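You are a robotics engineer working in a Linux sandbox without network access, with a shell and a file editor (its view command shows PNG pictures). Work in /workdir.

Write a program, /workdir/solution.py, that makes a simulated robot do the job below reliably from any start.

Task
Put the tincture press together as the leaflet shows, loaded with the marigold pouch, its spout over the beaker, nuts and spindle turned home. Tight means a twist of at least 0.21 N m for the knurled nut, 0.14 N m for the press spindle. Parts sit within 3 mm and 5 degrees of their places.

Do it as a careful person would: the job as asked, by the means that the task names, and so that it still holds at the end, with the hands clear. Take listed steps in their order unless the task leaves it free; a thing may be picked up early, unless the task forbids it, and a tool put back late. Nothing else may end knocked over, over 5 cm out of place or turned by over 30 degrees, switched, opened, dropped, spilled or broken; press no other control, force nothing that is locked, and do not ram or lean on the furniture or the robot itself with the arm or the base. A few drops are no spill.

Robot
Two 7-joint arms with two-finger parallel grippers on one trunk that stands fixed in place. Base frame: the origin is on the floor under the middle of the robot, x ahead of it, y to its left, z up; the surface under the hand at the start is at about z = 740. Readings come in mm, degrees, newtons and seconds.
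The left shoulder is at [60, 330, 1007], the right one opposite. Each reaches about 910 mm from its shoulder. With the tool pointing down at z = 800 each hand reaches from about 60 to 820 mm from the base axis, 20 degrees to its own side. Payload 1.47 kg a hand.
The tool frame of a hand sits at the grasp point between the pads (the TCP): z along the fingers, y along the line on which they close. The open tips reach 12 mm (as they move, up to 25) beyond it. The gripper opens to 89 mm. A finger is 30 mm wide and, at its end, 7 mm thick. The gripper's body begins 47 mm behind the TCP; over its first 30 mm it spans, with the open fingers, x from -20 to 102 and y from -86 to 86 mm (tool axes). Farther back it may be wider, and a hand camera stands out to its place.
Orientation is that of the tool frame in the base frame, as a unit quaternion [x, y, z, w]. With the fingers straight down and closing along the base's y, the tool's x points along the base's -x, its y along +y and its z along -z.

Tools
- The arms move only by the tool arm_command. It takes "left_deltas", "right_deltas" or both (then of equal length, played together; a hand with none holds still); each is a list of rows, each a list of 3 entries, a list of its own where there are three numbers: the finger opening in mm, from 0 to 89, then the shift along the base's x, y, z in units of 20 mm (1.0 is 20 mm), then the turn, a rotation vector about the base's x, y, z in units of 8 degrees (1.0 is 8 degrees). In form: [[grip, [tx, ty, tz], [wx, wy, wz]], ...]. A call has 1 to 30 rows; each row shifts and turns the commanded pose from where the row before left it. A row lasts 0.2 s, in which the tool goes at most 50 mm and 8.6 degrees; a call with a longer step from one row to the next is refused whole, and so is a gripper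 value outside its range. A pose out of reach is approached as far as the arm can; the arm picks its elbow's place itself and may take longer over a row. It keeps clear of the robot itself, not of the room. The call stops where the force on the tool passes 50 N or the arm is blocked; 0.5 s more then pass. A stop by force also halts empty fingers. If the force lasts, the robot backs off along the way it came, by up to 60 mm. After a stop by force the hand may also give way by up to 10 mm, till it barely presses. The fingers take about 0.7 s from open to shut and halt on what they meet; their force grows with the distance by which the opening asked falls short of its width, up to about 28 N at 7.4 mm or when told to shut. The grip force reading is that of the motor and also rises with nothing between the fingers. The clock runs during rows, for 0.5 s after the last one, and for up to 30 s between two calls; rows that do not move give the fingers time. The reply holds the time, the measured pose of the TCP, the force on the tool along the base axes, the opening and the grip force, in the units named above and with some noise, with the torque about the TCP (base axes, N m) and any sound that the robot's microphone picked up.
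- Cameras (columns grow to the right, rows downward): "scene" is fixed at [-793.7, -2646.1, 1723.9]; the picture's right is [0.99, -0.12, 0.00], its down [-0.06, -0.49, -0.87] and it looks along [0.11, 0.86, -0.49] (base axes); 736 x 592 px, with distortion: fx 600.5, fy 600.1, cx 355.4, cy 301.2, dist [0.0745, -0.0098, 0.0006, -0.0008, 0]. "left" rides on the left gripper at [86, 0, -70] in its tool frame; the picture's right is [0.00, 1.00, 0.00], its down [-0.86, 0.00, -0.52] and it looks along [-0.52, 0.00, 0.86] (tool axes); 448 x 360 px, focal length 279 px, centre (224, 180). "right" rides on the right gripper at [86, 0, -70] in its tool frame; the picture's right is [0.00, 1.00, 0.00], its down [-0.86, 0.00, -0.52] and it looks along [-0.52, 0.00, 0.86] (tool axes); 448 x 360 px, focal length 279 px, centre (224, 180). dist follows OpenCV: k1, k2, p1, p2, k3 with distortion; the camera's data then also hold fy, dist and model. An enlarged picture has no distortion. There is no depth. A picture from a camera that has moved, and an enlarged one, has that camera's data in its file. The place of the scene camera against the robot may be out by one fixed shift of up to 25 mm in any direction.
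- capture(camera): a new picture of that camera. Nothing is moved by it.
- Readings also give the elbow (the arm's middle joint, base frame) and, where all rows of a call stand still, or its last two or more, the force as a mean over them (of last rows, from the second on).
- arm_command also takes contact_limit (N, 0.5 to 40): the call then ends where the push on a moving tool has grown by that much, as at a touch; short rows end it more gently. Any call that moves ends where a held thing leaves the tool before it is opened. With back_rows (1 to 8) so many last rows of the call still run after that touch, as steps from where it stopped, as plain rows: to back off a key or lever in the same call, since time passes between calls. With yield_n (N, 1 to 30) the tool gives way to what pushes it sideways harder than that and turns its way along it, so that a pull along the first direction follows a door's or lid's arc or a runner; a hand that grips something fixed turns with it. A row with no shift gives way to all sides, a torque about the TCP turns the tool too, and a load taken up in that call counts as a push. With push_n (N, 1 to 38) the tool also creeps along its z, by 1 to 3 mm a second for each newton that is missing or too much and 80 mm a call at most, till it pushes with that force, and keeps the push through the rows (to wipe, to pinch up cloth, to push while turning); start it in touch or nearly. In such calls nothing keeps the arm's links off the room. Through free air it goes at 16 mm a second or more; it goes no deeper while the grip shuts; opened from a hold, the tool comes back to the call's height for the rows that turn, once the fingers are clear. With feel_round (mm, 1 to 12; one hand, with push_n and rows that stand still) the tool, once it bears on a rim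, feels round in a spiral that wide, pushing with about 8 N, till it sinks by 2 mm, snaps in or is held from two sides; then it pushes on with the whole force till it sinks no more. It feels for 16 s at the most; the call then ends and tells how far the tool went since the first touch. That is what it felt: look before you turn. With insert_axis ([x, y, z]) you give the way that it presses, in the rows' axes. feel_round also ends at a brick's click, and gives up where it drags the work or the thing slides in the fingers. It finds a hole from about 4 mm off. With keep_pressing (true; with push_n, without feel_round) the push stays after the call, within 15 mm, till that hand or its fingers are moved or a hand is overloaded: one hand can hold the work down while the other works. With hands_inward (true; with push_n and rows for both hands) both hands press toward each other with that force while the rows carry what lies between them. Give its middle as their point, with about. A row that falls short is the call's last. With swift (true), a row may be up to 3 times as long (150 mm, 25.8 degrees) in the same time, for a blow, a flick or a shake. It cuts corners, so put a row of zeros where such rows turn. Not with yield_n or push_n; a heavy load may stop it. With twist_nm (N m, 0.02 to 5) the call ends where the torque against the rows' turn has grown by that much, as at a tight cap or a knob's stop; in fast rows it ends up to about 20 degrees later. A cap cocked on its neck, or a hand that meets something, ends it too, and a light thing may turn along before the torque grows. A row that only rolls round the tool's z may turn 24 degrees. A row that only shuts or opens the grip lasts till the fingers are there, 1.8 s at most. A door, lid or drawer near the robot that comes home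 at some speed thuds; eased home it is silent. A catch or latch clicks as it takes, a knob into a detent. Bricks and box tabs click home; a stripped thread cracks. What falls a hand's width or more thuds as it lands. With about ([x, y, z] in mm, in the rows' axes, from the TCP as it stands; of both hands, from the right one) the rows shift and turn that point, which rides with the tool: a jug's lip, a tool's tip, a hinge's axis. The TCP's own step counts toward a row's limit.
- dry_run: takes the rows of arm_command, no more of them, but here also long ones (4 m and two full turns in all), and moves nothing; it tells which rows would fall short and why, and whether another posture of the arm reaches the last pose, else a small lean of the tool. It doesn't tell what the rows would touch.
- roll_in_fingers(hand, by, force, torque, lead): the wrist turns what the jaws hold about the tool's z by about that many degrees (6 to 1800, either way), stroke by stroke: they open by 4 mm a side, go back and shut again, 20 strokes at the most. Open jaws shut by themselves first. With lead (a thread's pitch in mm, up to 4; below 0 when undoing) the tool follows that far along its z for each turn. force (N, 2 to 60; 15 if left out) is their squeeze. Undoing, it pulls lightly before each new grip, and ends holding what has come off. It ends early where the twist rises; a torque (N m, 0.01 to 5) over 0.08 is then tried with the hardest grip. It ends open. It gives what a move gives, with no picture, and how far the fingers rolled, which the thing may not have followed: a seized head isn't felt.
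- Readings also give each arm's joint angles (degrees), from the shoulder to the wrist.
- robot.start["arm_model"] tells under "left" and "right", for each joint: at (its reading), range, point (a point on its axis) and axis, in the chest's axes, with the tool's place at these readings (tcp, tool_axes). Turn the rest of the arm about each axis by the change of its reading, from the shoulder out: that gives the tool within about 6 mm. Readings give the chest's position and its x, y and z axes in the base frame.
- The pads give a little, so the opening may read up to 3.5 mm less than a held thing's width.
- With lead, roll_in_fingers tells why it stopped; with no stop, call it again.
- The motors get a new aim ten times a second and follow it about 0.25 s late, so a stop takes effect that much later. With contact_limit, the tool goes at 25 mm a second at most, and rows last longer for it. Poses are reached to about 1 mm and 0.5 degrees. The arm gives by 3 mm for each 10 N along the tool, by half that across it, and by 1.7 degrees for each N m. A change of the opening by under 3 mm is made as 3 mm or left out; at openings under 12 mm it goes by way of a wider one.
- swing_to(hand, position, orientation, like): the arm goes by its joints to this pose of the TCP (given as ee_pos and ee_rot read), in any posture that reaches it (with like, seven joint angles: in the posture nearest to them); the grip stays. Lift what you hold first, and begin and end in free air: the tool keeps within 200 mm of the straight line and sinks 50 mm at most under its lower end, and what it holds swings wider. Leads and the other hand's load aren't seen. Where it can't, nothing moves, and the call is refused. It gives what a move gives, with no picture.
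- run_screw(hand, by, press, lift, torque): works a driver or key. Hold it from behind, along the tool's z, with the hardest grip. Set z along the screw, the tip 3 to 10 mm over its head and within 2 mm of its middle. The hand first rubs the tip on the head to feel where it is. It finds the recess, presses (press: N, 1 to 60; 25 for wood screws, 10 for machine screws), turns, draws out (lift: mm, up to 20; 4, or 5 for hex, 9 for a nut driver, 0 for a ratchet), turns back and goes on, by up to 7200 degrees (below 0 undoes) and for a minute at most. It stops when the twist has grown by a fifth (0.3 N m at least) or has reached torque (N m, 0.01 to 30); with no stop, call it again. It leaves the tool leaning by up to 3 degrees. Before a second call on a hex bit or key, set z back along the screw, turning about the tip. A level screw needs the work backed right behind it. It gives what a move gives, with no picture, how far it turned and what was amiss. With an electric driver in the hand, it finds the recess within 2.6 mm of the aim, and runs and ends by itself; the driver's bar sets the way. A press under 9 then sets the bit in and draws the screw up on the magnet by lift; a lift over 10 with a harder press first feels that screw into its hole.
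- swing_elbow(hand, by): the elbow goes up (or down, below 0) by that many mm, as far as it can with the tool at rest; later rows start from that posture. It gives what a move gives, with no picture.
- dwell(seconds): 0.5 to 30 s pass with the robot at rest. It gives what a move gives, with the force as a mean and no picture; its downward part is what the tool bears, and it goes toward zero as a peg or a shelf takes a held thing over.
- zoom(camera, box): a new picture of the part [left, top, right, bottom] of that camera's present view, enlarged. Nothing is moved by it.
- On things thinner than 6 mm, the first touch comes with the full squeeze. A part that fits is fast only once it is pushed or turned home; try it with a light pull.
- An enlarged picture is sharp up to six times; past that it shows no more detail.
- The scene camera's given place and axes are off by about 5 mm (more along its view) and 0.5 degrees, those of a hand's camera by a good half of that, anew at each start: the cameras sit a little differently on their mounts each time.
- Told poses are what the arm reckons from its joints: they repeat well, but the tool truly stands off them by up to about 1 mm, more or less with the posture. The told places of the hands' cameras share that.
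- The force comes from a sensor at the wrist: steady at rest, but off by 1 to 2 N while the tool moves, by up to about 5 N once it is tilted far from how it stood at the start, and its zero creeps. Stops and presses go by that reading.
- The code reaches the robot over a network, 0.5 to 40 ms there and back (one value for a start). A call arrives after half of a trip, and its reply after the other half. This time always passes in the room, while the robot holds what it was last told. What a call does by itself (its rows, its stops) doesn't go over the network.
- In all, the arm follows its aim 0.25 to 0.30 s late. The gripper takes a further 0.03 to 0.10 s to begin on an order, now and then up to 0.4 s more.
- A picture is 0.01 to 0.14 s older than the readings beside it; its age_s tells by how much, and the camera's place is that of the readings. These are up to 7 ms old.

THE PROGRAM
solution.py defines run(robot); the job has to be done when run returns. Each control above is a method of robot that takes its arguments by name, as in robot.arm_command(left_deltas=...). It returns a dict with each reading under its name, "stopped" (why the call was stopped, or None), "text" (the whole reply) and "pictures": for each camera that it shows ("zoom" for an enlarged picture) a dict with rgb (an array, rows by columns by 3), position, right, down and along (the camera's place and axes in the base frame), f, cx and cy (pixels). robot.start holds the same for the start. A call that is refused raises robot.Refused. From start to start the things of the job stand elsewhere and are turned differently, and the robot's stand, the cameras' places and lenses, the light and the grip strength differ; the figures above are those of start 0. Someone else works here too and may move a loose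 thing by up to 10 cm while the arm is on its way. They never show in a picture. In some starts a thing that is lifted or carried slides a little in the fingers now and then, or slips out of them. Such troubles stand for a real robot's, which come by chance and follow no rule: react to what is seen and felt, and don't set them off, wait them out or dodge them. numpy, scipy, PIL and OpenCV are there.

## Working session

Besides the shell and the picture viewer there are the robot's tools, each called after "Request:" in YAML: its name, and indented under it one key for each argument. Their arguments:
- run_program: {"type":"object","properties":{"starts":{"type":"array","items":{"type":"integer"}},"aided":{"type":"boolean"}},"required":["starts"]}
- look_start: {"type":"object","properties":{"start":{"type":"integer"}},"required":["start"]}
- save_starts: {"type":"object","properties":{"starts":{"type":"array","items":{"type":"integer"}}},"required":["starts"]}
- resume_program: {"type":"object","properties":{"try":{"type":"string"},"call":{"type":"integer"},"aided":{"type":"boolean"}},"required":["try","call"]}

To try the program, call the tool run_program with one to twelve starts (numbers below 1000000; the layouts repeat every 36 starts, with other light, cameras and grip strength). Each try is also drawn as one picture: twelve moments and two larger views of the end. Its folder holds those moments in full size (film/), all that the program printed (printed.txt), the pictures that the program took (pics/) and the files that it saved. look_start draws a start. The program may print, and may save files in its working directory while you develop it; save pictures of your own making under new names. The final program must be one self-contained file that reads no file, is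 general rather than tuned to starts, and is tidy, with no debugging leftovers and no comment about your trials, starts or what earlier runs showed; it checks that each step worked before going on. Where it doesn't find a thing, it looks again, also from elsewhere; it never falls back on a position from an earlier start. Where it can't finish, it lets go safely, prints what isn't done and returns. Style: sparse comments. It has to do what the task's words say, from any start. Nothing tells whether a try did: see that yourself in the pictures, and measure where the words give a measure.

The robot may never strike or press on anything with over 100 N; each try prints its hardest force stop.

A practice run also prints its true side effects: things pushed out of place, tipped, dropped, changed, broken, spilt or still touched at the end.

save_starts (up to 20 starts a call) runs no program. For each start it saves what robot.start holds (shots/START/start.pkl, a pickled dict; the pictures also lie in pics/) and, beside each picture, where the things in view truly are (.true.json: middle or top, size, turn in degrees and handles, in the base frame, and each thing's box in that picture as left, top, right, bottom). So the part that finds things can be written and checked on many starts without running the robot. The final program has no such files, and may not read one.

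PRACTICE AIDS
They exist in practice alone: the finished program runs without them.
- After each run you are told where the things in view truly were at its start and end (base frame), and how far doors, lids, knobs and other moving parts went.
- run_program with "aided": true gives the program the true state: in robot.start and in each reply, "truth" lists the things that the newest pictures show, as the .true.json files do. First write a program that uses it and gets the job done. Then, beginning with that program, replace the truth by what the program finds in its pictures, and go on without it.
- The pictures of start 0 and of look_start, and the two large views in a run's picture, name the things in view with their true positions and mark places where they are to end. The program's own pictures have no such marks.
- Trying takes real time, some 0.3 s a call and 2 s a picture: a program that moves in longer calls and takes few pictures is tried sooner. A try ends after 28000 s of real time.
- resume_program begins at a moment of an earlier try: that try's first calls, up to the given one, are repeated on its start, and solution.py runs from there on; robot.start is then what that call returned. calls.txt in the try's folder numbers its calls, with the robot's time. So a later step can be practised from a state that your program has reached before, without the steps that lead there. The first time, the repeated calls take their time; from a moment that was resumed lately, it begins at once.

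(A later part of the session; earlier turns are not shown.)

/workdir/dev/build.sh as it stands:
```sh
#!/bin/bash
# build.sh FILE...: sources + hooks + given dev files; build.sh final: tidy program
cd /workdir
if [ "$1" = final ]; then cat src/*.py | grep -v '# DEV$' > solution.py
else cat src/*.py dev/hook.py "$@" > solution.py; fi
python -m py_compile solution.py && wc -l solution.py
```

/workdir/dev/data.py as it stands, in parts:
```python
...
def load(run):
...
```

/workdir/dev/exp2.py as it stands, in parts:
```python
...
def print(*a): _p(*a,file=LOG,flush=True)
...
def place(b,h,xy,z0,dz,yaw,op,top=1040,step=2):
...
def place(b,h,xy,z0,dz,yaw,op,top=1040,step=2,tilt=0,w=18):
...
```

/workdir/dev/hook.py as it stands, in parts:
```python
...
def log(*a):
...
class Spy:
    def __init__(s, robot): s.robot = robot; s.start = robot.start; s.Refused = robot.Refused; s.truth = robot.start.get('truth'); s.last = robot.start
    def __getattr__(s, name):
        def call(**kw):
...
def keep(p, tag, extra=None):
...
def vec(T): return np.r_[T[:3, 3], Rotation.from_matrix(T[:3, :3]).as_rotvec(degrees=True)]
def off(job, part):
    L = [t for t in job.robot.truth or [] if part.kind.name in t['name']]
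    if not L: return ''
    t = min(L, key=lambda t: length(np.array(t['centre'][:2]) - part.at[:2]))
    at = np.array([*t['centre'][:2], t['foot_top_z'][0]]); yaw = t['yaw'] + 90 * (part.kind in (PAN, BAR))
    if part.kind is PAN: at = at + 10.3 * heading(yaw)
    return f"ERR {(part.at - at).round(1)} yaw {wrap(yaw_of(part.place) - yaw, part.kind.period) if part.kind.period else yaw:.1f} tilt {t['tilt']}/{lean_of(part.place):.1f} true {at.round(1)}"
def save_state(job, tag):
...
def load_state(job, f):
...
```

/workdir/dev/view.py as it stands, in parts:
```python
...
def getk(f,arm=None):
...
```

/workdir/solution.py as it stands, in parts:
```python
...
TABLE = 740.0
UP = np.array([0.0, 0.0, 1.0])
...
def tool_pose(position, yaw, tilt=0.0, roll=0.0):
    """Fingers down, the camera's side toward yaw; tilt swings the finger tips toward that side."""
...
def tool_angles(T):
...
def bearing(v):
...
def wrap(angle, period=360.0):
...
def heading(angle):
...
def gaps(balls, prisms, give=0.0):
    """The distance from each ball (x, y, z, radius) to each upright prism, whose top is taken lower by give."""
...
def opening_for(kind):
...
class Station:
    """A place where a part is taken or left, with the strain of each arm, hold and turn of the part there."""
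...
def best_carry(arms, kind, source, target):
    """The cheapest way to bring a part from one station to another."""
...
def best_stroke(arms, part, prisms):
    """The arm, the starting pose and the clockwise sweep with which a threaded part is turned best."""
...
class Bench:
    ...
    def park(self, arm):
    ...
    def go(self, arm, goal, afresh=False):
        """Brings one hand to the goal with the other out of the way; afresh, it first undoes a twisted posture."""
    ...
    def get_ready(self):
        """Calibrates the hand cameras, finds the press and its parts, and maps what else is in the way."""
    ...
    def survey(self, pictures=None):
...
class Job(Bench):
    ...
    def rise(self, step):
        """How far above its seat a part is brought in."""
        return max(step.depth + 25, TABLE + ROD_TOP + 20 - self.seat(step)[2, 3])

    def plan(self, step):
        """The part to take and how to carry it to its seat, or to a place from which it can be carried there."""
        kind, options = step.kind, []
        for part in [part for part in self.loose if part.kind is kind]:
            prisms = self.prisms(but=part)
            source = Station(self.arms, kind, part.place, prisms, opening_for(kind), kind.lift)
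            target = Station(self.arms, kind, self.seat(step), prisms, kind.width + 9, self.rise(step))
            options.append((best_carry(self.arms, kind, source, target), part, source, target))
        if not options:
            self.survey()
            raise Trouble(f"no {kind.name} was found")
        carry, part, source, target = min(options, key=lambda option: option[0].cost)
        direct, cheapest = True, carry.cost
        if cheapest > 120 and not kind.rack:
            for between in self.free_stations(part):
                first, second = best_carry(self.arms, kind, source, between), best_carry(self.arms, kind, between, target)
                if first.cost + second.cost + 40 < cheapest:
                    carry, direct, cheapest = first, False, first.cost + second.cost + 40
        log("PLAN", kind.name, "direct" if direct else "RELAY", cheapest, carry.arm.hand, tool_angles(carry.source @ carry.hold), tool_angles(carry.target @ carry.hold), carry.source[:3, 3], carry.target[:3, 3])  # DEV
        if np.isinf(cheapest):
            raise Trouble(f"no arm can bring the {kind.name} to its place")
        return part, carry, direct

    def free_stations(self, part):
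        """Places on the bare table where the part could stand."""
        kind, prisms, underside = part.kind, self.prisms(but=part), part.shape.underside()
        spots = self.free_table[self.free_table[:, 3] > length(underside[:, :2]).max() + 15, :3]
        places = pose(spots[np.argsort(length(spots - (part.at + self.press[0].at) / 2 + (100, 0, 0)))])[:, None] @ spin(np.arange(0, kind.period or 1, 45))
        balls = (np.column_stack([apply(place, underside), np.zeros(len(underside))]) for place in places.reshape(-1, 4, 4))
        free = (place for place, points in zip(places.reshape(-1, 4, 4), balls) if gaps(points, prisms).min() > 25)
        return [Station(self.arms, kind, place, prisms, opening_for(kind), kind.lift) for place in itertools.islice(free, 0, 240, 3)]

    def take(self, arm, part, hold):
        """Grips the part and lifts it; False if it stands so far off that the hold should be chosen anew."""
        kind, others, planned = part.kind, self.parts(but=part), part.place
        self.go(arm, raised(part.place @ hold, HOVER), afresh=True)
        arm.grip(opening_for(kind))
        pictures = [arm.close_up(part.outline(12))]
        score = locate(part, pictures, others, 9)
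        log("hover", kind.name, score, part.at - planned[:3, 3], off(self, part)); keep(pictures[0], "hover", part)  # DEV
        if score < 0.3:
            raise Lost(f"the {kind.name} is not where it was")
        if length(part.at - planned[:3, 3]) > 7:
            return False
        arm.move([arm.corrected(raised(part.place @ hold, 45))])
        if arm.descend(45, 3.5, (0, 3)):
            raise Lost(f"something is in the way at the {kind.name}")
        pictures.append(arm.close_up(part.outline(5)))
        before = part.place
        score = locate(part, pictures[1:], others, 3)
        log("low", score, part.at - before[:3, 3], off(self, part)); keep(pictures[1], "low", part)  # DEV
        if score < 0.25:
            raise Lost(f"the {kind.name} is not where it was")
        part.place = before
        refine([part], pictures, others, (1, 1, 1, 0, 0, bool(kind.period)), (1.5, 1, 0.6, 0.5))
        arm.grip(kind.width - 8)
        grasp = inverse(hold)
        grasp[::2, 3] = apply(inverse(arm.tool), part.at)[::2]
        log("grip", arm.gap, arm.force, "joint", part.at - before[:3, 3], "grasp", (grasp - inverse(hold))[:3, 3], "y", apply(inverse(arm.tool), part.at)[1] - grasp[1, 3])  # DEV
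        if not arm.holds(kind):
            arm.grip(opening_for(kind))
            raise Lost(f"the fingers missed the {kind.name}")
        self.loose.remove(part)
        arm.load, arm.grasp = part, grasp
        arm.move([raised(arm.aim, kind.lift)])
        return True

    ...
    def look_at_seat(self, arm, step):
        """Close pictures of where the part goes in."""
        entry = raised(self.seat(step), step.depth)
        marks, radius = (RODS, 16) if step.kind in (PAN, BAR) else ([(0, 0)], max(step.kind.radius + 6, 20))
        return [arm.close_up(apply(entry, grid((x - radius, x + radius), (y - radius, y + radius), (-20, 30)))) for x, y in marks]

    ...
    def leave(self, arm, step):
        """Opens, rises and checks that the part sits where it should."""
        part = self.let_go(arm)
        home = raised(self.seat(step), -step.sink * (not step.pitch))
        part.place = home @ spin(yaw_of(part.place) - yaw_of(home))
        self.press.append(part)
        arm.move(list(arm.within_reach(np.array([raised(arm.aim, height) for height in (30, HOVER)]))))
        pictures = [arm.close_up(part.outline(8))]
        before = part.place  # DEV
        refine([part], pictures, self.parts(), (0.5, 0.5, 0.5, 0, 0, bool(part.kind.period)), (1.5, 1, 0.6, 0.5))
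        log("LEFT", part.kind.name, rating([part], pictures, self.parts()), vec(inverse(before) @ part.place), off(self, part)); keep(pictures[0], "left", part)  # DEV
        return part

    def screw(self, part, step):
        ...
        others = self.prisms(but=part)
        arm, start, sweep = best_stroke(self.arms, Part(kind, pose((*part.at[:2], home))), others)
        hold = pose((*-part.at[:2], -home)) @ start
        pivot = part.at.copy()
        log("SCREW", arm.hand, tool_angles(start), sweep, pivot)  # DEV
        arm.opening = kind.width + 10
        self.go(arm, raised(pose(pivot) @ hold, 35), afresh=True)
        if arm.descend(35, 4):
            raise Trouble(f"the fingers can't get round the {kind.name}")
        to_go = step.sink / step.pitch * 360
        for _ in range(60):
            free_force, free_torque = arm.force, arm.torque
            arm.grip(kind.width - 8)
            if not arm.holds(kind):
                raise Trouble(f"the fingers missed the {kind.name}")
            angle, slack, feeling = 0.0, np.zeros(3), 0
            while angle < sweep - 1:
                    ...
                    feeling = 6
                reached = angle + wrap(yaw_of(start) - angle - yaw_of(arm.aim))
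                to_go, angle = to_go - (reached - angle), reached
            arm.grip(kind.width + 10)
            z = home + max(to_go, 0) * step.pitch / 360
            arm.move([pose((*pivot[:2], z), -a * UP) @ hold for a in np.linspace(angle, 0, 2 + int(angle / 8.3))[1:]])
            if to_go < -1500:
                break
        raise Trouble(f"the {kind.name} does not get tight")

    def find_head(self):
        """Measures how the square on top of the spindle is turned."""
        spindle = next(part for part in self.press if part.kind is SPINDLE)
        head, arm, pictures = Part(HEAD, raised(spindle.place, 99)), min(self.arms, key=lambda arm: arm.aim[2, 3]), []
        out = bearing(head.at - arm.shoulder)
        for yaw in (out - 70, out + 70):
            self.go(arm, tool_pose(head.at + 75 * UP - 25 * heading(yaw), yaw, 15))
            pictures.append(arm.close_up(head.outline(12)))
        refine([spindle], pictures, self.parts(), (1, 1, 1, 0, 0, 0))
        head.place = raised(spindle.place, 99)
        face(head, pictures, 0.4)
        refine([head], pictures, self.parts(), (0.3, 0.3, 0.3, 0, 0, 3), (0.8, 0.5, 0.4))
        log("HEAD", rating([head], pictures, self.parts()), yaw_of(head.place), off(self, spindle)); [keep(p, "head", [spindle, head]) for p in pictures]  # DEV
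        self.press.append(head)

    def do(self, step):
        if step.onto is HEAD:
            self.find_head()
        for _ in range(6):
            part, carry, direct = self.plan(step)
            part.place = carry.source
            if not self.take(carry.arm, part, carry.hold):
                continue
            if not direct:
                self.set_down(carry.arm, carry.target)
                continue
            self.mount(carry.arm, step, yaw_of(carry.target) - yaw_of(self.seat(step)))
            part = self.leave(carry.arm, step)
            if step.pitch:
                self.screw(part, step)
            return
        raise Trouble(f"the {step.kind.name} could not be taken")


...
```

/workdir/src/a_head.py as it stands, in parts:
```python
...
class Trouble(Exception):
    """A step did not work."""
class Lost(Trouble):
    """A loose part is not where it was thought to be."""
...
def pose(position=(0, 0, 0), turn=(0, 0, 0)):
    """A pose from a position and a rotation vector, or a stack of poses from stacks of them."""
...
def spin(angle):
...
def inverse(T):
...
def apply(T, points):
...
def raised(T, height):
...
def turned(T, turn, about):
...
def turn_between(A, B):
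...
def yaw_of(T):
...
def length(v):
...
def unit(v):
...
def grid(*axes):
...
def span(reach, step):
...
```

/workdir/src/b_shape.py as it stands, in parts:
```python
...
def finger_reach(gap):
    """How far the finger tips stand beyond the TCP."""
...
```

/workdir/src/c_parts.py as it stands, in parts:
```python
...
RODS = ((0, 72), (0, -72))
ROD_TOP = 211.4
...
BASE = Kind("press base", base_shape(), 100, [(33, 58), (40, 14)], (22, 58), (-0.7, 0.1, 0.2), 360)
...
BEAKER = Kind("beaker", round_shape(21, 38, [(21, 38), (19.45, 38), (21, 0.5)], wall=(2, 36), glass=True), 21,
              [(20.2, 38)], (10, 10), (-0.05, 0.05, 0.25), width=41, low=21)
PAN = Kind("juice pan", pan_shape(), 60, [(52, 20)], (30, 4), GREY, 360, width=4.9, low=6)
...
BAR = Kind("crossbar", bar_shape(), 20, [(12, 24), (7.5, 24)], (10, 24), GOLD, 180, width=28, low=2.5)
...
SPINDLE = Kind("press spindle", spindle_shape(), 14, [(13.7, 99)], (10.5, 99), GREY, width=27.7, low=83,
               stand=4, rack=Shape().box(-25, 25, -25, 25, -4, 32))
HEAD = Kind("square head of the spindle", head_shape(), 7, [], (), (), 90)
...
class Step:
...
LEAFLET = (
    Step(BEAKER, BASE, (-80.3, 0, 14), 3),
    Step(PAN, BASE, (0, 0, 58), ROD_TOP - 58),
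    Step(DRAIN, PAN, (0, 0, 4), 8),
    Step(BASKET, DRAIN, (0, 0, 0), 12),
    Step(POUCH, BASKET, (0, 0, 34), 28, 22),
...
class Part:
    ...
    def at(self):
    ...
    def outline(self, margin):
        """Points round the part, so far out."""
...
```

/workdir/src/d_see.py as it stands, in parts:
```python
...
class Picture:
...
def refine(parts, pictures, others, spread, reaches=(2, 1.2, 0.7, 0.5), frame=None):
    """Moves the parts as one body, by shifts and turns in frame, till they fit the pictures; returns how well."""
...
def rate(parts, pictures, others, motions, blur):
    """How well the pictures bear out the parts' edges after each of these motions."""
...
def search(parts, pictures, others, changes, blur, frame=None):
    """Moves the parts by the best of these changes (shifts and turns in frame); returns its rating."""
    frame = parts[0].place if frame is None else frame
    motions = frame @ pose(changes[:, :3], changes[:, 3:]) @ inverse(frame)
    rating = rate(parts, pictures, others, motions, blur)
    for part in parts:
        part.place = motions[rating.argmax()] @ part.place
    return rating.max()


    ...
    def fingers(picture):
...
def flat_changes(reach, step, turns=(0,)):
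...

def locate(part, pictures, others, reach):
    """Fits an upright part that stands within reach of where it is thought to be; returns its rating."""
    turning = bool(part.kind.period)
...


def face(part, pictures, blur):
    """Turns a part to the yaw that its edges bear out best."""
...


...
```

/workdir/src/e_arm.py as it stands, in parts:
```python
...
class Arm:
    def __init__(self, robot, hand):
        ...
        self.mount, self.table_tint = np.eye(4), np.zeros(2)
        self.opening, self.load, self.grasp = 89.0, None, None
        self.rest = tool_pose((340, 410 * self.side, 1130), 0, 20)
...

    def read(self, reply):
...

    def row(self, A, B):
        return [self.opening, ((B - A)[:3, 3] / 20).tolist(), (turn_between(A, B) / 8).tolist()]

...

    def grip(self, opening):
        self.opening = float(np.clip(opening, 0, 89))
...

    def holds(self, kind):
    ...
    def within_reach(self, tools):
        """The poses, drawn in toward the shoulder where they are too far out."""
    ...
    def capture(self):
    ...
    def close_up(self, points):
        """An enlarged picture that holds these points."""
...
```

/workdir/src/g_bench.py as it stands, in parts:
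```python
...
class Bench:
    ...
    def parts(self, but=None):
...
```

Request:
run_program:
  starts: [0]
  aided: true

```text
start 0: the program ran to its end; ended at 239 s after 43 calls; force stops 0; side effects: none; picture: runs/028_start0/film.png
truly, at the start (base frame, mm): small beaker middle [364.0, -181.0, 759.0], turned 38.0 degrees; juice pan middle [467.0, 150.0, 750.0], turned 100.0 degrees; drain plate middle [678.0, -17.0, 746.0], turned -45.0 degrees; press basket middle [716.0, 262.0, 771.0], turned 30.0 degrees; marigold pouch middle [698.0, 383.0, 761.0], turned 99.0 degrees; pressing plate middle [621.0, 145.0, 752.0], turned -169.0 degrees; spacer tube middle [588.0, -255.0, 804.0], turned -90.0 degrees; spacer tube middle [588.0, -310.0, 804.0], turned -90.0 degrees; crossbar middle [448.0, -281.0, 752.0], turned -161.0 degrees; handwheel middle [456.0, -390.0, 750.0], turned 27.0 degrees; knurled nut middle [368.0, -119.0, 748.0], turned 78.0 degrees; knurled nut middle [713.0, -344.0, 748.0], turned -61.0 degrees; press spindle middle [588.0, -380.0, 802.0], turned -90.0 degrees; press base middle [526.0, -80.0, 846.0], turned -90.0 degrees
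truly, at the end (base frame, mm): small beaker middle [364.0, -181.0, 759.0], turned 38.0 degrees; juice pan middle [467.0, 150.0, 750.0], turned 100.0 degrees; drain plate middle [678.0, -17.0, 746.0], turned -45.0 degrees; press basket middle [716.0, 262.0, 771.0], turned 30.0 degrees; marigold pouch middle [698.0, 383.0, 761.0], turned 99.0 degrees; pressing plate middle [621.0, 145.0, 752.0], turned -169.0 degrees; spacer tube middle [588.0, -255.0, 804.0], turned -90.0 degrees; spacer tube middle [588.0, -310.0, 804.0], turned -90.0 degrees; crossbar middle [448.0, -281.0, 752.0], turned -161.0 degrees; handwheel middle [456.0, -390.0, 750.0], turned 27.0 degrees; knurled nut middle [368.0, -119.0, 748.0], turned 78.0 degrees; knurled nut middle [713.0, -344.0, 748.0], turned -61.0 degrees; press spindle middle [588.0, -380.0, 802.0], turned -90.0 degrees; press base middle [526.0, -80.0, 846.0], turned -90.0 degrees
```

```bash
cd /workdir; cat runs/028_start0/log.txt | cut -c1-200
```

```text
[3 20s rt12] step 0.03 asked 2.7 got [-0.1 -0.2  0. ]
[6 39s rt24] step 0.09 asked 8.1 got [ 8.7 -9.1  8.9]
[9 59s rt35] step 0.13 asked 11.7 got [ 9.3 -9.2  9.3]
[12 78s rt46] step 0.27 asked 24.3 got [ 27.  -26.5  26.1]
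[15 98s rt57] step 1.09 asked 98.1 got [ 98.6 -98.9  99.5]
[18 118s rt69] step -1.51 asked -135.9 got [-134.4  135.1 -134.8]
[21 137s rt80] turn 0.03 asked 2.7 got [ 0.   -0.    2.52]
[24 157s rt90] turn 0.11 asked 9.9 got [ 0.12 -0.01 10.  ]
[27 176s rt100] turn -0.14 asked -12.6 got [ -0.12   0.01 -12.52]
[28 180s rt103] REACH ["right hand out of reach, approached as far as the arm can: row 9 (row 9: the arm would meet the robot's body; short by 0.0 mm and 5.0 degrees)"]
[29 185s rt106] stroke [0.3 0.2 0.3] [-0.3 -0.2  0.2] [  0.25  -0.29 141.1 ]
[31 198s rt114] stroke [-0.5  1.2  1.1] [-0.1  0.2 -0.1] [-0.    0.   -0.15]
[33 209s rt121] stroke [ 0.1 -0.5 -0.2] [ 0.4 -0.8 -0.5] [-0.11  0.04  0.25]
[35 221s rt128] stroke [-0.6  0.4  0.5] [-0.2  0.4 -0.1] [-0.   -0.   -0.11]
[37 225s rt131] fast [-0.71  0.7  -0.01] [-0.3  0.2 -0.5] [-0.08 -0.22 -0.25]
[39 230s rt134] fast [-1.11  0.9   0.99] [-1.   0.4  0. ] [-0.11  0.04 -0.  ]
[41 235s rt137] fast [-0.21 -0.8  -0.01] [-1.1 -0.4 -0.4] [ 0.11 -0.04  0.  ]
[43 240s rt140] fast [0.59 0.6  0.39] [ 0.2  0.  -0.3] [-0.11  0.04 -0.  ]
```

```bash
cd /workdir
python - <<'EOF'
import re
p='src/e_arm.py'; s=open(p).read()
old=s[s.index("    def row(self, A, B):"):s.index("    def grip(self, opening):")]
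new='''    def rows(self, poses):
        """The rows that lead through the poses, in the tenths of a mm that the arm counts in."""
        shifts = np.diff(np.round([T[:3, 3] for T in poses], 1), axis=0) / 20
        return [[self.opening, shift.tolist(), (turn_between(*pair) / 8).tolist()]
                for shift, pair in zip(shifts, itertools.pairwise(poses))]

    def play(self, poses, **options):
        """Commands these poses one after the other; False if the arm stopped on the way."""
        aims = [self.aim]
        for T in poses:
            last = aims[-1]
            shift, turn = (T - last)[:3, 3], turn_between(last, T)
            count = int(max(length(shift) / 48, length(turn) / 8.4)) + 1
            aims += [pose(k / count * shift) @ turned(last, k / count * turn, last[:3, 3]) for k in range(1, count + 1)]
        rows = self.rows(aims)
        for first in range(0, len(rows), 30):
            self.read(self.robot.arm_command(**{self.hand + "_deltas": rows[first:first + 30]}, **options))
            if self.stopped:
                self.aim = self.tool
                if "row's line" in self.stopped:
                    way = unit((aims[-1] - aims[0])[:3, 3])
                    self.aim = pose(way * (way @ (self.tool - aims[0])[:3, 3])) @ aims[0]
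                break
        else:
            self.aim = aims[-1]
        if self.load and not self.holds(self.load.kind):
            part, self.load = self.load, None
            raise Lost(f"the {part.kind.name} slipped from the fingers")
        return not self.stopped

    def can_follow(self, poses):
        rows = self.rows([self.aim, *poses[::-1][::1 + len(poses) // 30][::-1]])
        reply = self.robot.dry_run(**{self.hand + "_deltas": rows})
        log("DRY", reply["text"]) if "fall short" in reply["text"] else None  # DEV
        return "fall short" not in reply["text"]

    def move(self, poses):
        """Goes through poses that should be free, and comes to rest."""
        arrived = self.play([*poses, poses[-1]])
        miss, twist = (self.tool - self.aim)[:3, 3], turn_between(self.aim, self.tool)
        log("MISS", miss, twist) if length(miss) > 1.6 or length(twist) > 0.9 else None  # DEV
        # The tool moves in steps of 1 mm and 0.6 degrees; a miss of more than half a step means that the aim is off.
        self.aim = pose(miss - np.clip(miss, -0.6, 0.6)) @ turned(self.aim, twist - np.clip(twist, -0.35, 0.35), self.aim[:3, 3])
        if not arrived or length(miss) > 5:
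            raise Trouble(f"the {self.hand} arm was stopped on its way")

    def settle(self, T, point):
        """Goes to T, and then by whole steps till this point of the tool frame is as near its place as it can be."""
        self.move([T])
        for _ in range(3):
            miss = apply(T, point) - apply(self.tool, point)
            self.move([pose(np.round(miss)) @ self.tool])
            if np.abs(apply(T, point) - apply(self.tool, point))[:2].max() < 0.65:
                return

    def probe(self, rise, limit, gently=(0, 0)):
        """Goes up or down till it feels limit newtons, at a creep over so many mm at the start and the end; True at a touch."""
        steps, distance = [0.0], abs(rise)
        while steps[-1] < distance:
            creep = steps[-1] < gently[0] or steps[-1] >= distance - gently[1]
            steps.append(min(steps[-1] + 1, distance) if creep else min(steps[-1] + 4.5, distance - gently[1]))
        if distance < 0.5 or self.play([raised(self.aim, np.sign(rise) * step) for step in steps[1:]], contact_limit=limit):
            return False
        if "as much as was asked" not in self.stopped:
            raise Trouble(f"the {self.hand} arm was stopped on its way")
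        return True

'''
s=s.replace(old,new); open(p,'w').write(s)

p='src/d_see.py'; s=open(p).read()
s=s.replace('''    """Moves the parts by the best of these changes (shifts and turns in frame); returns its rating."""
    frame = parts[0].place if frame is None else frame
    motions = frame @ pose(changes[:, :3], changes[:, 3:]) @ inverse(frame)
    rating = rate(parts, pictures, others, motions, blur)
    for part in parts:
        part.place = motions[rating.argmax()] @ part.place
    return rating.max()
''','''    """Moves the parts by the best of these changes (shifts and turns in frame), the smaller where two fit alike."""
    frame = parts[0].place if frame is None else frame
    motions = frame @ pose(changes[:, :3], changes[:, 3:]) @ inverse(frame)
    best = np.argmax(rate(parts, pictures, others, motions, blur) - 0.005 * length(changes))
    for part in parts:
        part.place = motions[best] @ part.place
''')
old=s[s.index("def locate(part, pictures"):s.index("def face(part")]
new='''def locate(parts, pictures, others, reach=0, sag=0):
    """Fits upright parts, as one body, within reach (and sag in height) of where they were; returns their rating."""
    turning = bool(parts[0].kind.period) or len(parts) > 1
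    if reach:
        search(parts, pictures, others, flat_changes(reach, 1.5, span(6, 3) if turning else [0]), 1.2)
    search(parts, pictures, others, flat_changes(2.4, 0.4), 0.3)
    refine(parts, pictures, others, (1, 1, sag, 0, 0, 2 * turning), (1.2, 0.8, 0.5, 0.5))
    return rating(parts, pictures, others)


def locate_load(arm, pictures):
    """Measures how the load sits in the fingers, where it may have slid and swung; returns its rating."""
    part, turning = arm.load, bool(arm.load.kind.period)
    pads = pose(apply(arm.tool, (0, 0, finger_reach(arm.gap) - 8))) @ spin(yaw_of(arm.tool))
    search([part], pictures, [], grid(span(9, 1.5), [0], np.arange(-12, 5, 1.5), [0], span(16, 4), [0]), 1.2, pads)
    search([part], pictures, [], grid(span(1.5, 0.5), span(1, 0.5), span(1, 1), [0], span(2, 2), span(2.4 * turning, 0.8)), 0.3, pads)
    refine([part], pictures, [], (1, 0.4, 1, 0.6, 1, turning), (1.2, 0.8, 0.5, 0.5), pads)
    arm.grasp = inverse(arm.tool) @ part.place
    return rating([part], pictures, [])


'''
s=s.replace(old,new); open(p,'w').write(s)
EOF
cat > dev/t7.py <<'EOF'
from view import *
for f in sorted(glob.glob('/workdir/runs/026_start*/k*load.pkl')):
    p=getk(f); a=p.arm; a.tool=p.tool; a.gap=p.gap0; part=p.load; a.load=part
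    fitted=part.place.copy(); r0=rating([part],[p],[])
    pads = pose(apply(a.tool, (0, 0, finger_reach(a.gap) - 8))) @ spin(yaw_of(a.tool))
    out=f'{f[14:24]} {part.kind.name[-6:]} r0 {r0:.2f} '
    for d in ((0,0,0,0,0,0),(3,0,5,0,0,0),(-4,0,2,0,7,0),(1,0,8,0,-5,0)):
        part.place=pads@pose(d[:3],d[3:])@inverse(pads)@fitted
        r=locate_load(a,[p]); e=vec(inverse(pads)@part.place@inverse(fitted)@pads)
        foot=(inverse(pads)@part.place-inverse(pads)@fitted)[:3,3]
        out+=f'| {r:.2f} foot{foot.round(1)} rot{e[3:].round(1)} '
    print(out)
EOF
cd dev; OMP_NUM_THREADS=1 python t7.py
```

```text
Traceback (most recent call last):
  File "/workdir/dev/t7.py", line 9, in <module>
    r=locate_load(a,[p]); e=vec(inverse(pads)@part.place@inverse(fitted)@pads)
                            ^^^
NameError: name 'vec' is not defined
```

```bash
cd /workdir/dev; echo 'def vec(T): return np.r_[T[:3,3],Rotation.from_matrix(T[:3,:3]).as_rotvec(degrees=True)]' >> lib.py; OMP_NUM_THREADS=1 python t7.py
```

```text
026_start0 beaker r0 0.65 | 0.65 foot[-0.2 -0.  -0.2] rot[-0.1  0.  -0. ] | 0.64 foot[ 0.5 -0.   0.4] rot[-0.1 -0.1 -0. ] | 0.64 foot[-2.1 -0.1 -1.3] rot[-0.1  1.1 -0. ] | 0.65 foot[-0.2 -0.  -0.1] rot[-0.1  0.1 -0. ] 
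026_start0 ce pan r0 0.35 | 0.64 foot[-1.4  0.9 -0. ] rot[-0.2 -0.2  0.7] | 0.65 foot[-1.6  1.  -1. ] rot[-0.2 -0.4  0.3] | 0.62 foot[-1.4  1.1  0.1] rot[0.  0.4 0.3] | 0.65 foot[-1.3  0.9 -0.8] rot[-0.2 -0.9  0.8] 
026_start4 beaker r0 0.59 | 0.54 foot[-6.5  0.6 -3.1] rot[-0.1  2.  -0. ] | 0.42 foot[ 1.1 -0.  12. ] rot[ -0.  -14.2   0. ] | 0.55 foot[-11.4   0.6  -4.5] rot[0.  4.8 0. ] | 0.61 foot[2.9 0.1 8.4] rot[ -0.  -23.5   0. ] 
026_start4 ce pan r0 0.69 | 0.74 foot[ 0.5 -1.2  1. ] rot[-0.  -0.2 -0.2] | 0.75 foot[ 0.4 -1.2 -0.1] rot[-0.1 -0.7  0. ] | 0.73 foot[-0.  -1.1  0.8] rot[-0.   0.4  0.1] | 0.73 foot[ 0.6  0.  -0.9] rot[ 0.2 -1.1 -0.9] 
026_start4  plate r0 0.85 | 0.85 foot[-0.   0.1  0. ] rot[0.2 0.  0. ] | 0.83 foot[ 2.7 -0.   2.4] rot[ 0.  -1.9 -0. ] | 0.84 foot[-3.5  0.  -2. ] rot[0.  4.6 0. ] | 0.81 foot[4.6 0.  4.1] rot[ 0. -3. -0.] 
026_start4 basket r0 0.76 | 0.78 foot[-0.4  0.  -1.1] rot[ 0.  -0.1  0. ] | 0.78 foot[-0.4  0.  -1. ] rot[ 0.  -0.1  0. ] | 0.74 foot[-3.6 -0.1 -3.2] rot[-0.1  1.3 -0. ] | 0.75 foot[-3.3 -0.1 -3. ] rot[-0.1  1.2 -0. ] 
026_start4  pouch r0 0.61 | 0.65 foot[-4.1  0.1 -5. ] rot[ 0.   0.1 -0. ] | 0.49 foot[-4.6 -0.7  1.3] rot[-0.1 13.9 -0. ] | 0.51 foot[-6.  -1.2  1.6] rot[-0.  16.9 -0. ] | 0.47 foot[-2.4 -0.4 -2.1] rot[ 0.  12.9  0. ] 
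026_start4  plate r0 0.72 | 0.66 foot[-2.3  0.  -7. ] rot[-0.  -6.3  0. ] | 0.66 foot[-2.8  0.  -7.8] rot[ 0.  -6.3 -0. ] | 0.64 foot[-3.9  0.  -7.2] rot[ 0. -3. -0.] | 0.70 foot[-2.6  0.  -3.6] rot[ 0.  -0.9 -0. ] 
026_start4 r tube r0 0.72 | 0.72 foot[-0.1  0.  -0.5] rot[ 0.  -0.1 -0. ] | 0.72 foot[0.4 0.  1.9] rot[ 0.   0.4 -0. ] | 0.68 foot[-1.1 -0.  -5. ] rot[ 0.  -0.8 -0. ] | 0.71 foot[ 0.5 -0.   2.9] rot[-0.   0.6 -0. ] 
026_start4 r tube r0 0.63 | 0.64 foot[-0.1 -0.1 -0.5] rot[-0.1 -0.2  0. ] | 0.64 foot[-0.  -0.1 -0.2] rot[-0.1 -0.1  0. ] | 0.64 foot[-2.  -0.1 -9.2] rot[-0.  -1.3  0. ] | 0.64 foot[-0.5 -0.  -2.8] rot[-0.  -0.8  0. ] 
026_start4 ossbar r0 0.77 | 0.78 foot[0.5 0.  0.6] rot[-0.  -0.2  0. ] | 0.80 foot[1.3 0.1 1.2] rot[-0.  -0.3  0.2] | 0.71 foot[-0.5 -0.   2.2] rot[0.  4.8 0.2] | 0.79 foot[1.7 0.1 1.6] rot[ 0.  -0.6  0.2] 
026_start4 ed nut r0 0.79 | 0.79 foot[0.1 0.  0.1] rot[ 0.1 -0.   0. ] | 0.79 foot[ 3.1 -0.1  2.1] rot[-0.  -0.9  0. ] | 0.72 foot[-3.3  0.  -1.6] rot[0. 5. 0.] | 0.79 foot[ 2.  -0.   1.4] rot[-0.  -0.2 -0. ] 
```

```bash
cd /workdir; python - <<'EOF'
p='src/d_see.py'; s=open(p).read()
old=s[s.index("def locate_load(arm"):s.index("def face(part")]
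new='''def locate_load(arm, pictures):
    """Measures how the load sits in the fingers, where it may have slid and swung; returns its rating."""
    part, turning, fits = arm.load, bool(arm.load.kind.period), []
    pads = pose(apply(arm.tool, (0, 0, finger_reach(arm.gap) - 8))) @ spin(yaw_of(arm.tool))
    for slid in (False, True):
        part.place = arm.tool @ arm.grasp
        if slid:
            search([part], pictures, [], grid(span(9, 1.5), [0], np.arange(-12, 5, 1.5), [0], span(16, 4), [0]), 1.2, pads)
        search([part], pictures, [], grid(span(2, 0.5), span(1, 0.5), [0], [0], [0], span(2.4 * turning, 0.8)), 0.3, pads)
        refine([part], pictures, [], (1, 0.4, 0.5 + slid, 0.5, 0.7 + slid, turning), (1.2, 0.8, 0.5, 0.5), pads)
        fits.append((rating([part], pictures, []) - 0.12 * slid, part.place))
    score, part.place = max(fits, key=lambda fit: fit[0])
    log("load", part.kind.name, fits[0][0], fits[1][0] + 0.12, vec(inverse(pads) @ part.place @ inverse(arm.tool @ arm.grasp) @ pads), off(part)); keep(pictures[-1], "load", part)  # DEV
    arm.grasp = inverse(arm.tool) @ part.place
    return score


'''
s=s.replace(old,new); open(p,'w').write(s)

p='src/c_parts.py'; s=open(p).read()
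s=s.replace("Step(BEAKER, BASE, (-80.3, 0, 14), 3)","Step(BEAKER, BASE, (-80.3, 0, 14), 4)")
open(p,'w').write(s)

p='dev/hook.py'; s=open(p).read()
s=s.replace("def off(job, part):\n    L = [t for t in job.robot.truth or []","_SPY = []\ndef off(part):\n    L = [t for t in _SPY[-1].truth or []")
s=s.replace("s.last = robot.start\n","s.last = robot.start; _SPY.append(s)\n")
open(p,'w').write(s)
EOF
cat > src/h_job.py <<'EOF'
# ---------------------------------------------------------------- the job

HOVER = 65


def stood_back(tool):
    """The pose from which the camera looks nearly straight down on what was under the fingers."""
    return pose(-50 * heading(yaw_of(tool))) @ tool


class Job(Bench):
    def onto(self, step):
        return next(part for part in self.press if part.kind is step.onto)

    def seat(self, step):
        return self.onto(step).place @ pose(step.seat)

    def rise(self, step):
        """How far above its seat a part is brought in."""
        return max(step.depth + 25, TABLE + ROD_TOP + 20 - self.seat(step)[2, 3])

    def guides(self, step):
        """The parts that lead the step's part to its seat."""
        if step.onto is not BASE or step.kind is BEAKER:
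            return [self.onto(step)]
        return [rod for rod in self.press[1:3] if length((rod.place - self.seat(step))[:2, 3]) < 100]

    def plan(self, step):
        """The part to take and how to carry it to its seat, or to a place from which it can be carried there."""
        kind, options = step.kind, []
        for part in [part for part in self.loose if part.kind is kind]:
            prisms = self.prisms(but=part)
            source = Station(self.arms, kind, part.place, prisms, opening_for(kind), kind.lift)
            target = Station(self.arms, kind, self.seat(step), prisms, kind.width + 9, self.rise(step))
            options.append((best_carry(self.arms, kind, source, target), part, source, target))
        if not options:
            raise Lost(f"no {kind.name} was found")
        carry, part, source, target = min(options, key=lambda option: option[0].cost)
        direct, cheapest = True, carry.cost
        if cheapest > 120 and not kind.rack:
            for between in self.free_stations(part):
                first, second = best_carry(self.arms, kind, source, between), best_carry(self.arms, kind, between, target)
                if first.cost + second.cost + 40 < cheapest:
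                    carry, direct, cheapest = first, False, first.cost + second.cost + 40
        log("PLAN", kind.name, "direct" if direct else "RELAY", cheapest, carry.arm.hand, tool_angles(carry.source @ carry.hold), tool_angles(carry.target @ carry.hold), carry.source[:3, 3], carry.target[:3, 3])  # DEV
        if np.isinf(cheapest):
            raise Trouble(f"no arm can bring the {kind.name} to its place")
        return part, carry, direct

    def free_stations(self, part):
        """Places on the bare table where the part could stand."""
        kind, prisms, underside = part.kind, self.prisms(but=part), part.shape.underside()
        spots = self.free_table[self.free_table[:, 3] > length(underside[:, :2]).max() + 15, :3]
        places = pose(spots[np.argsort(length(spots - (part.at + self.press[0].at) / 2 + (100, 0, 0)))])[:, None] @ spin(np.arange(0, kind.period or 1, 45))
        balls = (np.column_stack([apply(place, underside), np.zeros(len(underside))]) for place in places.reshape(-1, 4, 4))
        free = (place for place, points in zip(places.reshape(-1, 4, 4), balls) if gaps(points, prisms).min() > 25)
        return [Station(self.arms, kind, place, prisms, opening_for(kind), kind.lift) for place in itertools.islice(free, 0, 240, 3)]

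    def look_at_seat(self, arm, step):
        """Close pictures of where the part goes in."""
        entry = raised(self.seat(step), step.depth)
        marks, radius = (RODS, 12) if step.kind in (PAN, BAR) else ([(0, 0)], max(step.kind.radius + 6, 16))
        return [arm.close_up(apply(entry, grid((x - radius, x + radius), (y - radius, y + radius), (-20, 10)))) for x, y in marks]

    def measure_seat(self, step, carry):
        """Goes through the carry's last stretch with the hand empty; returns the seat as that hand sees it."""
        arm, frame, base = carry.arm, self.press[:3], self.press[0].place
        turn = inverse(self.seat(step)) @ carry.target
        self.go(arm, stood_back(raised(carry.target, self.rise(step)) @ carry.hold), afresh=True)
        arm.grip(step.kind.width + 9)
        whole, pictures = arm.capture(), self.look_at_seat(arm, step)
        score = locate(frame, [whole, *pictures], self.parts(), 3, 1)
        log("frame", score, vec(inverse(base) @ frame[0].place)); [keep(p, "far", self.press) for p in (whole, *pictures)]  # DEV
        for part in self.press[3:]:
            part.place = frame[0].place @ inverse(base) @ part.place
        if score < 0.2:
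            raise Lost("the press is not where it was")
        self.go(arm, raised(self.seat(step) @ turn, step.depth + 25) @ carry.hold)
        pictures += self.look_at_seat(arm, step)
        guides = self.guides(step)
        seen = [Part(guide.kind, guide.place) for guide in guides]
        others = [part for part in self.parts() if part not in guides]
        score = locate(seen, pictures, others, sag=1)
        seat = seen[0].place @ inverse(guides[0].place) @ self.seat(step) @ turn
        log("seat", score, vec(inverse(self.seat(step)) @ seat @ inverse(turn)), seat[:3, 3], off(seen[0])); [keep(p, "seat", seen + others) for p in pictures]  # DEV
        if score < 0.2:
            raise Lost(f"the seat of the {step.kind.name} is not where it was")
        return seat

    def take(self, arm, part, hold):
        """Grips the part and lifts it; False if it stands so far off that the hold should be chosen anew."""
        kind, others, planned = part.kind, self.parts(but=part), part.at
        self.go(arm, raised(part.place @ hold, HOVER), afresh=True)
        arm.grip(opening_for(kind))
        pictures = [arm.close_up(part.outline(12))]
        score = locate([part], pictures, others, 9)
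        log("hover", kind.name, score, part.at - planned, off(part)); keep(pictures[0], "hover", part)  # DEV
        if score < 0.3:
            raise Lost(f"the {kind.name} is not where it was")
        if length(part.at - planned) > 7:
            return False
        arm.move([raised(part.place @ hold, 45)])
        if arm.probe(-45, 3.5, (0, 3)):
            raise Lost(f"something is in the way at the {kind.name}")
        pictures.append(arm.close_up(part.outline(5)))
        seen = Part(kind, part.place)
        score = locate([seen], pictures[1:], others, 3)
        log("low", score, seen.at - part.at, off(seen)); keep(pictures[1], "low", seen)  # DEV
        if score < 0.25 or length(seen.at - part.at) > 3:
            raise Lost(f"the {kind.name} is not where it was")
        refine([part], pictures, others, (1, 1, 1, 0, 0, bool(kind.period)), (1.5, 1, 0.6, 0.5))
        arm.grip(kind.width - 8)
        grasp = inverse(hold)
        grasp[::2, 3] = apply(inverse(arm.tool), part.at)[::2]
        log("grip", arm.gap, arm.force, "grasp", (grasp - inverse(hold))[:3, 3], "y", apply(inverse(arm.tool), part.at)[1] - grasp[1, 3])  # DEV
        if not arm.holds(kind):
            arm.grip(opening_for(kind))
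            raise Lost(f"the fingers missed the {kind.name}")
        self.loose.remove(part)
        arm.load, arm.grasp, arm.source = part, grasp, part.place
        if arm.probe(kind.lift, 12):
            raise Trouble(f"the {kind.name} is stuck")
        self.check_load(arm)
        return True

    def check_load(self, arm):
        if locate_load(arm, [arm.close_up(arm.load.outline(8))]) < 0.25:
            raise Trouble(f"the {arm.load.kind.name} sits askew in the fingers")

    def let_go(self, arm):
        part, arm.load = arm.load, None
        arm.grip(part.kind.width + (15 if part.kind is PAN else 9))
        return part

    def set_down(self, arm, place):
        """Stands the load on the table or in its rack."""
        kind = arm.load.kind
        self.go(arm, raised(place, kind.lift) @ inverse(arm.grasp))
        locate_load(arm, [arm.close_up(arm.load.outline(8))])
        if kind.rack:
            self.insert(arm, place, kind.rack.prisms(place)[:, -1].max() - place[2, 3])
        else:
            arm.move([raised(place, 25) @ inverse(arm.grasp)])
            arm.probe(-31, 3, (0, 12))
        part = self.let_go(arm)
        part.place = place
        self.loose.append(part)
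        arm.move([raised(arm.aim, 45)])

    def mount(self, arm, step, seat):
        """Carries the load to the press and brings it down on its seat."""
        def over_seat(height):
            return raised(seat, height) @ inverse(arm.grasp)

        self.go(arm, stood_back(over_seat(self.rise(step))))
        frame = [Part(part.kind, part.place) for part in self.press[:3]]
        whole = arm.capture()
        score = locate(frame, [whole], self.press[3:] + self.loose, 3)
        log("still", score, vec(inverse(self.press[0].place) @ frame[0].place)); keep(whole, "still", frame + self.press[3:])  # DEV
        if score < 0.15:
            raise Lost("the press is not where it was")
        self.check_load(arm)
        self.go(arm, over_seat(self.rise(step)))
        if self.rise(step) > step.depth + 25:
            if arm.probe(step.depth + 25 - self.rise(step), 5):
                raise Trouble(f"something is in the way of the {step.kind.name}")
            self.check_load(arm)
        self.insert(arm, seat, step.depth)

    def insert(self, arm, seat, depth):
        """Lowers the load to the seat; it gives way where it rubs, and feels round where it stands on a rim."""
        def height():
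            return arm.load.at[2] - seat[2, 3]

        def hover(offset):
            arm.settle(pose((*offset, depth + 5)) @ seat @ inverse(arm.grasp), apply(arm.grasp, (0, 0, 0)))

        taps = iter(sorted((tap for tap in grid(span(3, 1), span(3, 1)) if tap.sum() % 2 == 0), key=length)[1:21])
        hover((0, 0))
        free, limit, given = arm.force, 3.0, np.zeros(3)
        log("  entry", vec(inverse(raised(seat, depth + 5)) @ arm.load.place), off(arm.load))  # DEV
        for _ in range(30):
            touched = arm.probe(-height() - 3, limit, (max(height() - depth + 4, 2), 7))
            log("  down", touched, height(), arm.force - free, (arm.load.at - seat[:3, 3])[:2])  # DEV
            if height() < min(4, depth / 2):
                return
            before = height()
            arm.play([raised(arm.aim, -1)] * 3)
            push = arm.force - free
            log("  stall", height(), push, arm.torque)  # DEV
            if length(push[:2]) > max(1.2, 0.5 * push[2]) and length(given) < 3:
                way = np.round(unit(push * (1, 1, 0)))
                given += way
                arm.play([pose(way + UP) @ arm.aim] * 2)
            elif push[2] > 0.8 and before > depth - 2.5:
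                tap, given = next(taps, None), np.zeros(3)
                if tap is None:
                    break
                arm.move([raised(arm.aim, 5)])
                hover(tap)
            elif push[2] > 0.8:
                limit = min(limit + 1.5, 9)
                arm.play([raised(arm.aim, 2)] * 2)
        raise Trouble(f"the {arm.load.kind.name} did not go down to its seat")

    def leave(self, arm, step, seat):
        """Opens, rises and checks that the part sits where it should."""
        part = self.let_go(arm)
        home = raised(seat, -step.sink * (not step.pitch))
        arm.move(list(arm.within_reach(np.array([raised(arm.aim, height) for height in (30, HOVER)]))))
        part.place = home
        pictures = [arm.close_up(part.outline(8))]
        score = locate([part], pictures, self.parts(), 3)
        log("LEFT", part.kind.name, score, vec(inverse(home) @ part.place), off(part)); keep(pictures[0], "left", [part, *self.press])  # DEV
        if score < 0.3 or length(part.at - home[:3, 3]) > 3.5:
            raise Lost(f"the {part.kind.name} does not sit in its place")
        self.press.append(part)

    def fit(self, step):
        """Puts the step's part in its place."""
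        if step.onto is HEAD:
            self.find_head()
        for _ in range(6):
            part, carry, direct = self.plan(step)
            seat = self.measure_seat(step, carry) if direct else None
            part.place = carry.source
            if not self.take(carry.arm, part, carry.hold):
                continue
            if direct:
                self.mount(carry.arm, step, seat)
                return self.leave(carry.arm, step, seat)
            self.set_down(carry.arm, carry.target)
        raise Trouble(f"the {step.kind.name} could not be taken")

    def screw(self, step):
        """Turns the part that was fitted last clockwise, stroke by stroke, till it is tight."""
        part, kind, home = self.press[-1], step.kind, self.seat(step)[2, 3] - step.sink
        arm, start, sweep = best_stroke(self.arms, Part(kind, pose((*part.at[:2], home))), self.prisms(but=part))
        hold = pose((*-part.at[:2], -home)) @ start
        self.go(arm, raised(pose(part.at) @ hold, 35), afresh=True)
        arm.grip(kind.width + 10)
        pictures = [arm.close_up(part.outline(8))]
        score = locate([part], pictures, self.parts(), 3)
        log("SCREW", arm.hand, tool_angles(start), sweep, score, part.at, off(part)); keep(pictures[0], "screw", self.press)  # DEV
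        pivot = part.at.copy()
        arm.move([raised(pose(pivot) @ hold, 30)])
        if arm.probe(-30, 4):
            raise Trouble(f"the fingers can't get round the {kind.name}")
        to_go = step.sink / step.pitch * 360
        feeling = 0
        for _ in range(60):
            free_force, free_torque = arm.force, arm.torque
            arm.grip(kind.width - 8)
            if not arm.holds(kind):
                raise Trouble(f"the fingers missed the {kind.name}")
            angle, slack = 0.0, np.zeros(3)
            while True:
                push = arm.force - free_force
                twist = (arm.torque - free_torque + np.cross(arm.tool[:3, 3] - pivot, push) / 1000)[2]
                log("  turn", to_go, angle, wrap(yaw_of(start) - yaw_of(arm.tool)), push, round(twist, 3), pivot[:2], arm.tool[2, 3], bool(arm.stopped))  # DEV
                if feeling and twist > 1.4 * step.tight:
                    arm.grip(kind.width + 10)
                    part.place = pose((*pivot[:2], home), yaw_of(part.place) * UP)
                    arm.move([raised(arm.aim, 35)])
                    return
                ahead, across = heading(yaw_of(arm.aim)), heading(yaw_of(arm.aim) + 90)
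                if not feeling:
                    pivot += 0.08 * (push @ across) * across
                    slack += apply(spin(angle), 0.08 * (push @ ahead) * ahead)
                rate = 0.6 if feeling else 8 if to_go > 200 else 1.2
                angles = np.arange(angle, min(angle + (0.6 if feeling else 72 if rate > 2 else 36), sweep) + 0.1, rate)[1:]
                if not len(angles):
                    break
                heights = home + np.maximum(to_go - (angles - angle), 0) * step.pitch / 360
                poses = [pose((*pivot[:2], z), -a * UP) @ pose(slack) @ hold for a, z in zip(angles, heights)]
                if feeling:
                    arm.play(poses * 3)
                    feeling -= twist < 0.1
                elif not arm.play(poses, twist_nm=0.1):
                    feeling = 6
                reached = angle + wrap(yaw_of(start) - angle - yaw_of(arm.aim))
                to_go, angle = to_go - (reached - angle), reached
            arm.grip(kind.width + 10)
            z = home + max(to_go, 0) * step.pitch / 360
            arm.move([pose((*pivot[:2], z), -a * UP) @ hold for a in np.linspace(angle, 0, 2 + int(angle / 8.3))[1:]])
            if to_go < -1500:
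                break
        raise Trouble(f"the {kind.name} does not get tight")

    def find_head(self):
        """Measures how the square on top of the spindle is turned."""
        self.press = [part for part in self.press if part.kind is not HEAD]
        spindle = next(part for part in self.press if part.kind is SPINDLE)
        head, arm, pictures = Part(HEAD, raised(spindle.place, 99)), min(self.arms, key=lambda arm: arm.aim[2, 3]), []
        out = bearing(head.at - arm.shoulder)
        for yaw in (out - 70, out + 70):
            self.go(arm, tool_pose(head.at + 75 * UP - 25 * heading(yaw), yaw, 15))
            pictures.append(arm.close_up(head.outline(12)))
        locate([spindle], pictures, self.parts(), sag=1)
        head.place = raised(spindle.place, 99)
        face(head, pictures, 0.4)
        refine([head], pictures, self.parts(), (0.3, 0.3, 0.3, 0, 0, 3), (0.8, 0.5, 0.4))
        log("HEAD", rating([head], pictures, self.parts()), yaw_of(head.place), off(spindle)); [keep(p, "head", [spindle, head]) for p in pictures]  # DEV
        self.press.append(head)

    def withdraw(self, arm):
        """Frees a hand: it rises slowly till it is clear, and puts back what it holds."""
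        if not arm.load:
            arm.grip(max(arm.opening, arm.gap + 8 * (arm.opening < arm.gap - 1)))
        lowest = arm.load.at[2] if arm.load else arm.tool[2, 3] - 25
        at_press = length((arm.tool[:3, 3] - self.press[0].at)[:2]) < 130
        if arm.probe(max(0, (TABLE + ROD_TOP + 20 if at_press else TABLE + 60) - lowest), 12) and arm.load:
            self.loose.append(self.let_go(arm))
            return self.withdraw(arm)
        if arm.load:
            self.set_down(arm, arm.source)

    def persist(self, action, step):
        """Does the action; after trouble it frees the hands, looks anew if need be, and begins again."""
        trouble = None
        for _ in range(6):
            try:
                if trouble:
                    for arm in self.arms:
                        self.withdraw(arm)
                    if isinstance(trouble, Lost):
                        self.survey()
                return action(step)
            except (Trouble, self.robot.Refused) as new:
                log("TROUBLE", repr(new), [(t["name"], t["centre"], t["tilt"]) for t in self.robot.truth or [] if step.kind.name in t["name"]])  # DEV
                trouble = new
        raise trouble
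EOF
cat > dev/go.py <<'EOF'
import traceback
def run(robot):
    job = Job(Spy(robot))
    try:
        if RESUME: load_state(job, RESUME)
        else: job.get_ready()
        for k, step in enumerate(LEAFLET):
            if not FIRST <= k < STEPS: continue
            if not (RESUME and k == FIRST and SCREW_ONLY):
                save_state(job, k)
                job.persist(job.fit, step)
            if step.pitch:
                save_state(job, f'{k}s')
                job.persist(job.screw, step)
        save_state(job, STEPS)
        for arm in job.arms: job.park(arm)
    except Exception:
        log('FAIL', traceback.format_exc())
    log('done')
STEPS = 13; FIRST = 0; RESUME = None; SCREW_ONLY = False
EOF
sed -i 's/self.opening, self.load, self.grasp = 89.0, None, None/self.opening, self.load, self.grasp, self.source = 89.0, None, None, None/' src/e_arm.py
dev/build.sh dev/go.py; python -m pyflakes solution.py 2>/dev/null | head
```

```text
1610 solution.py
```

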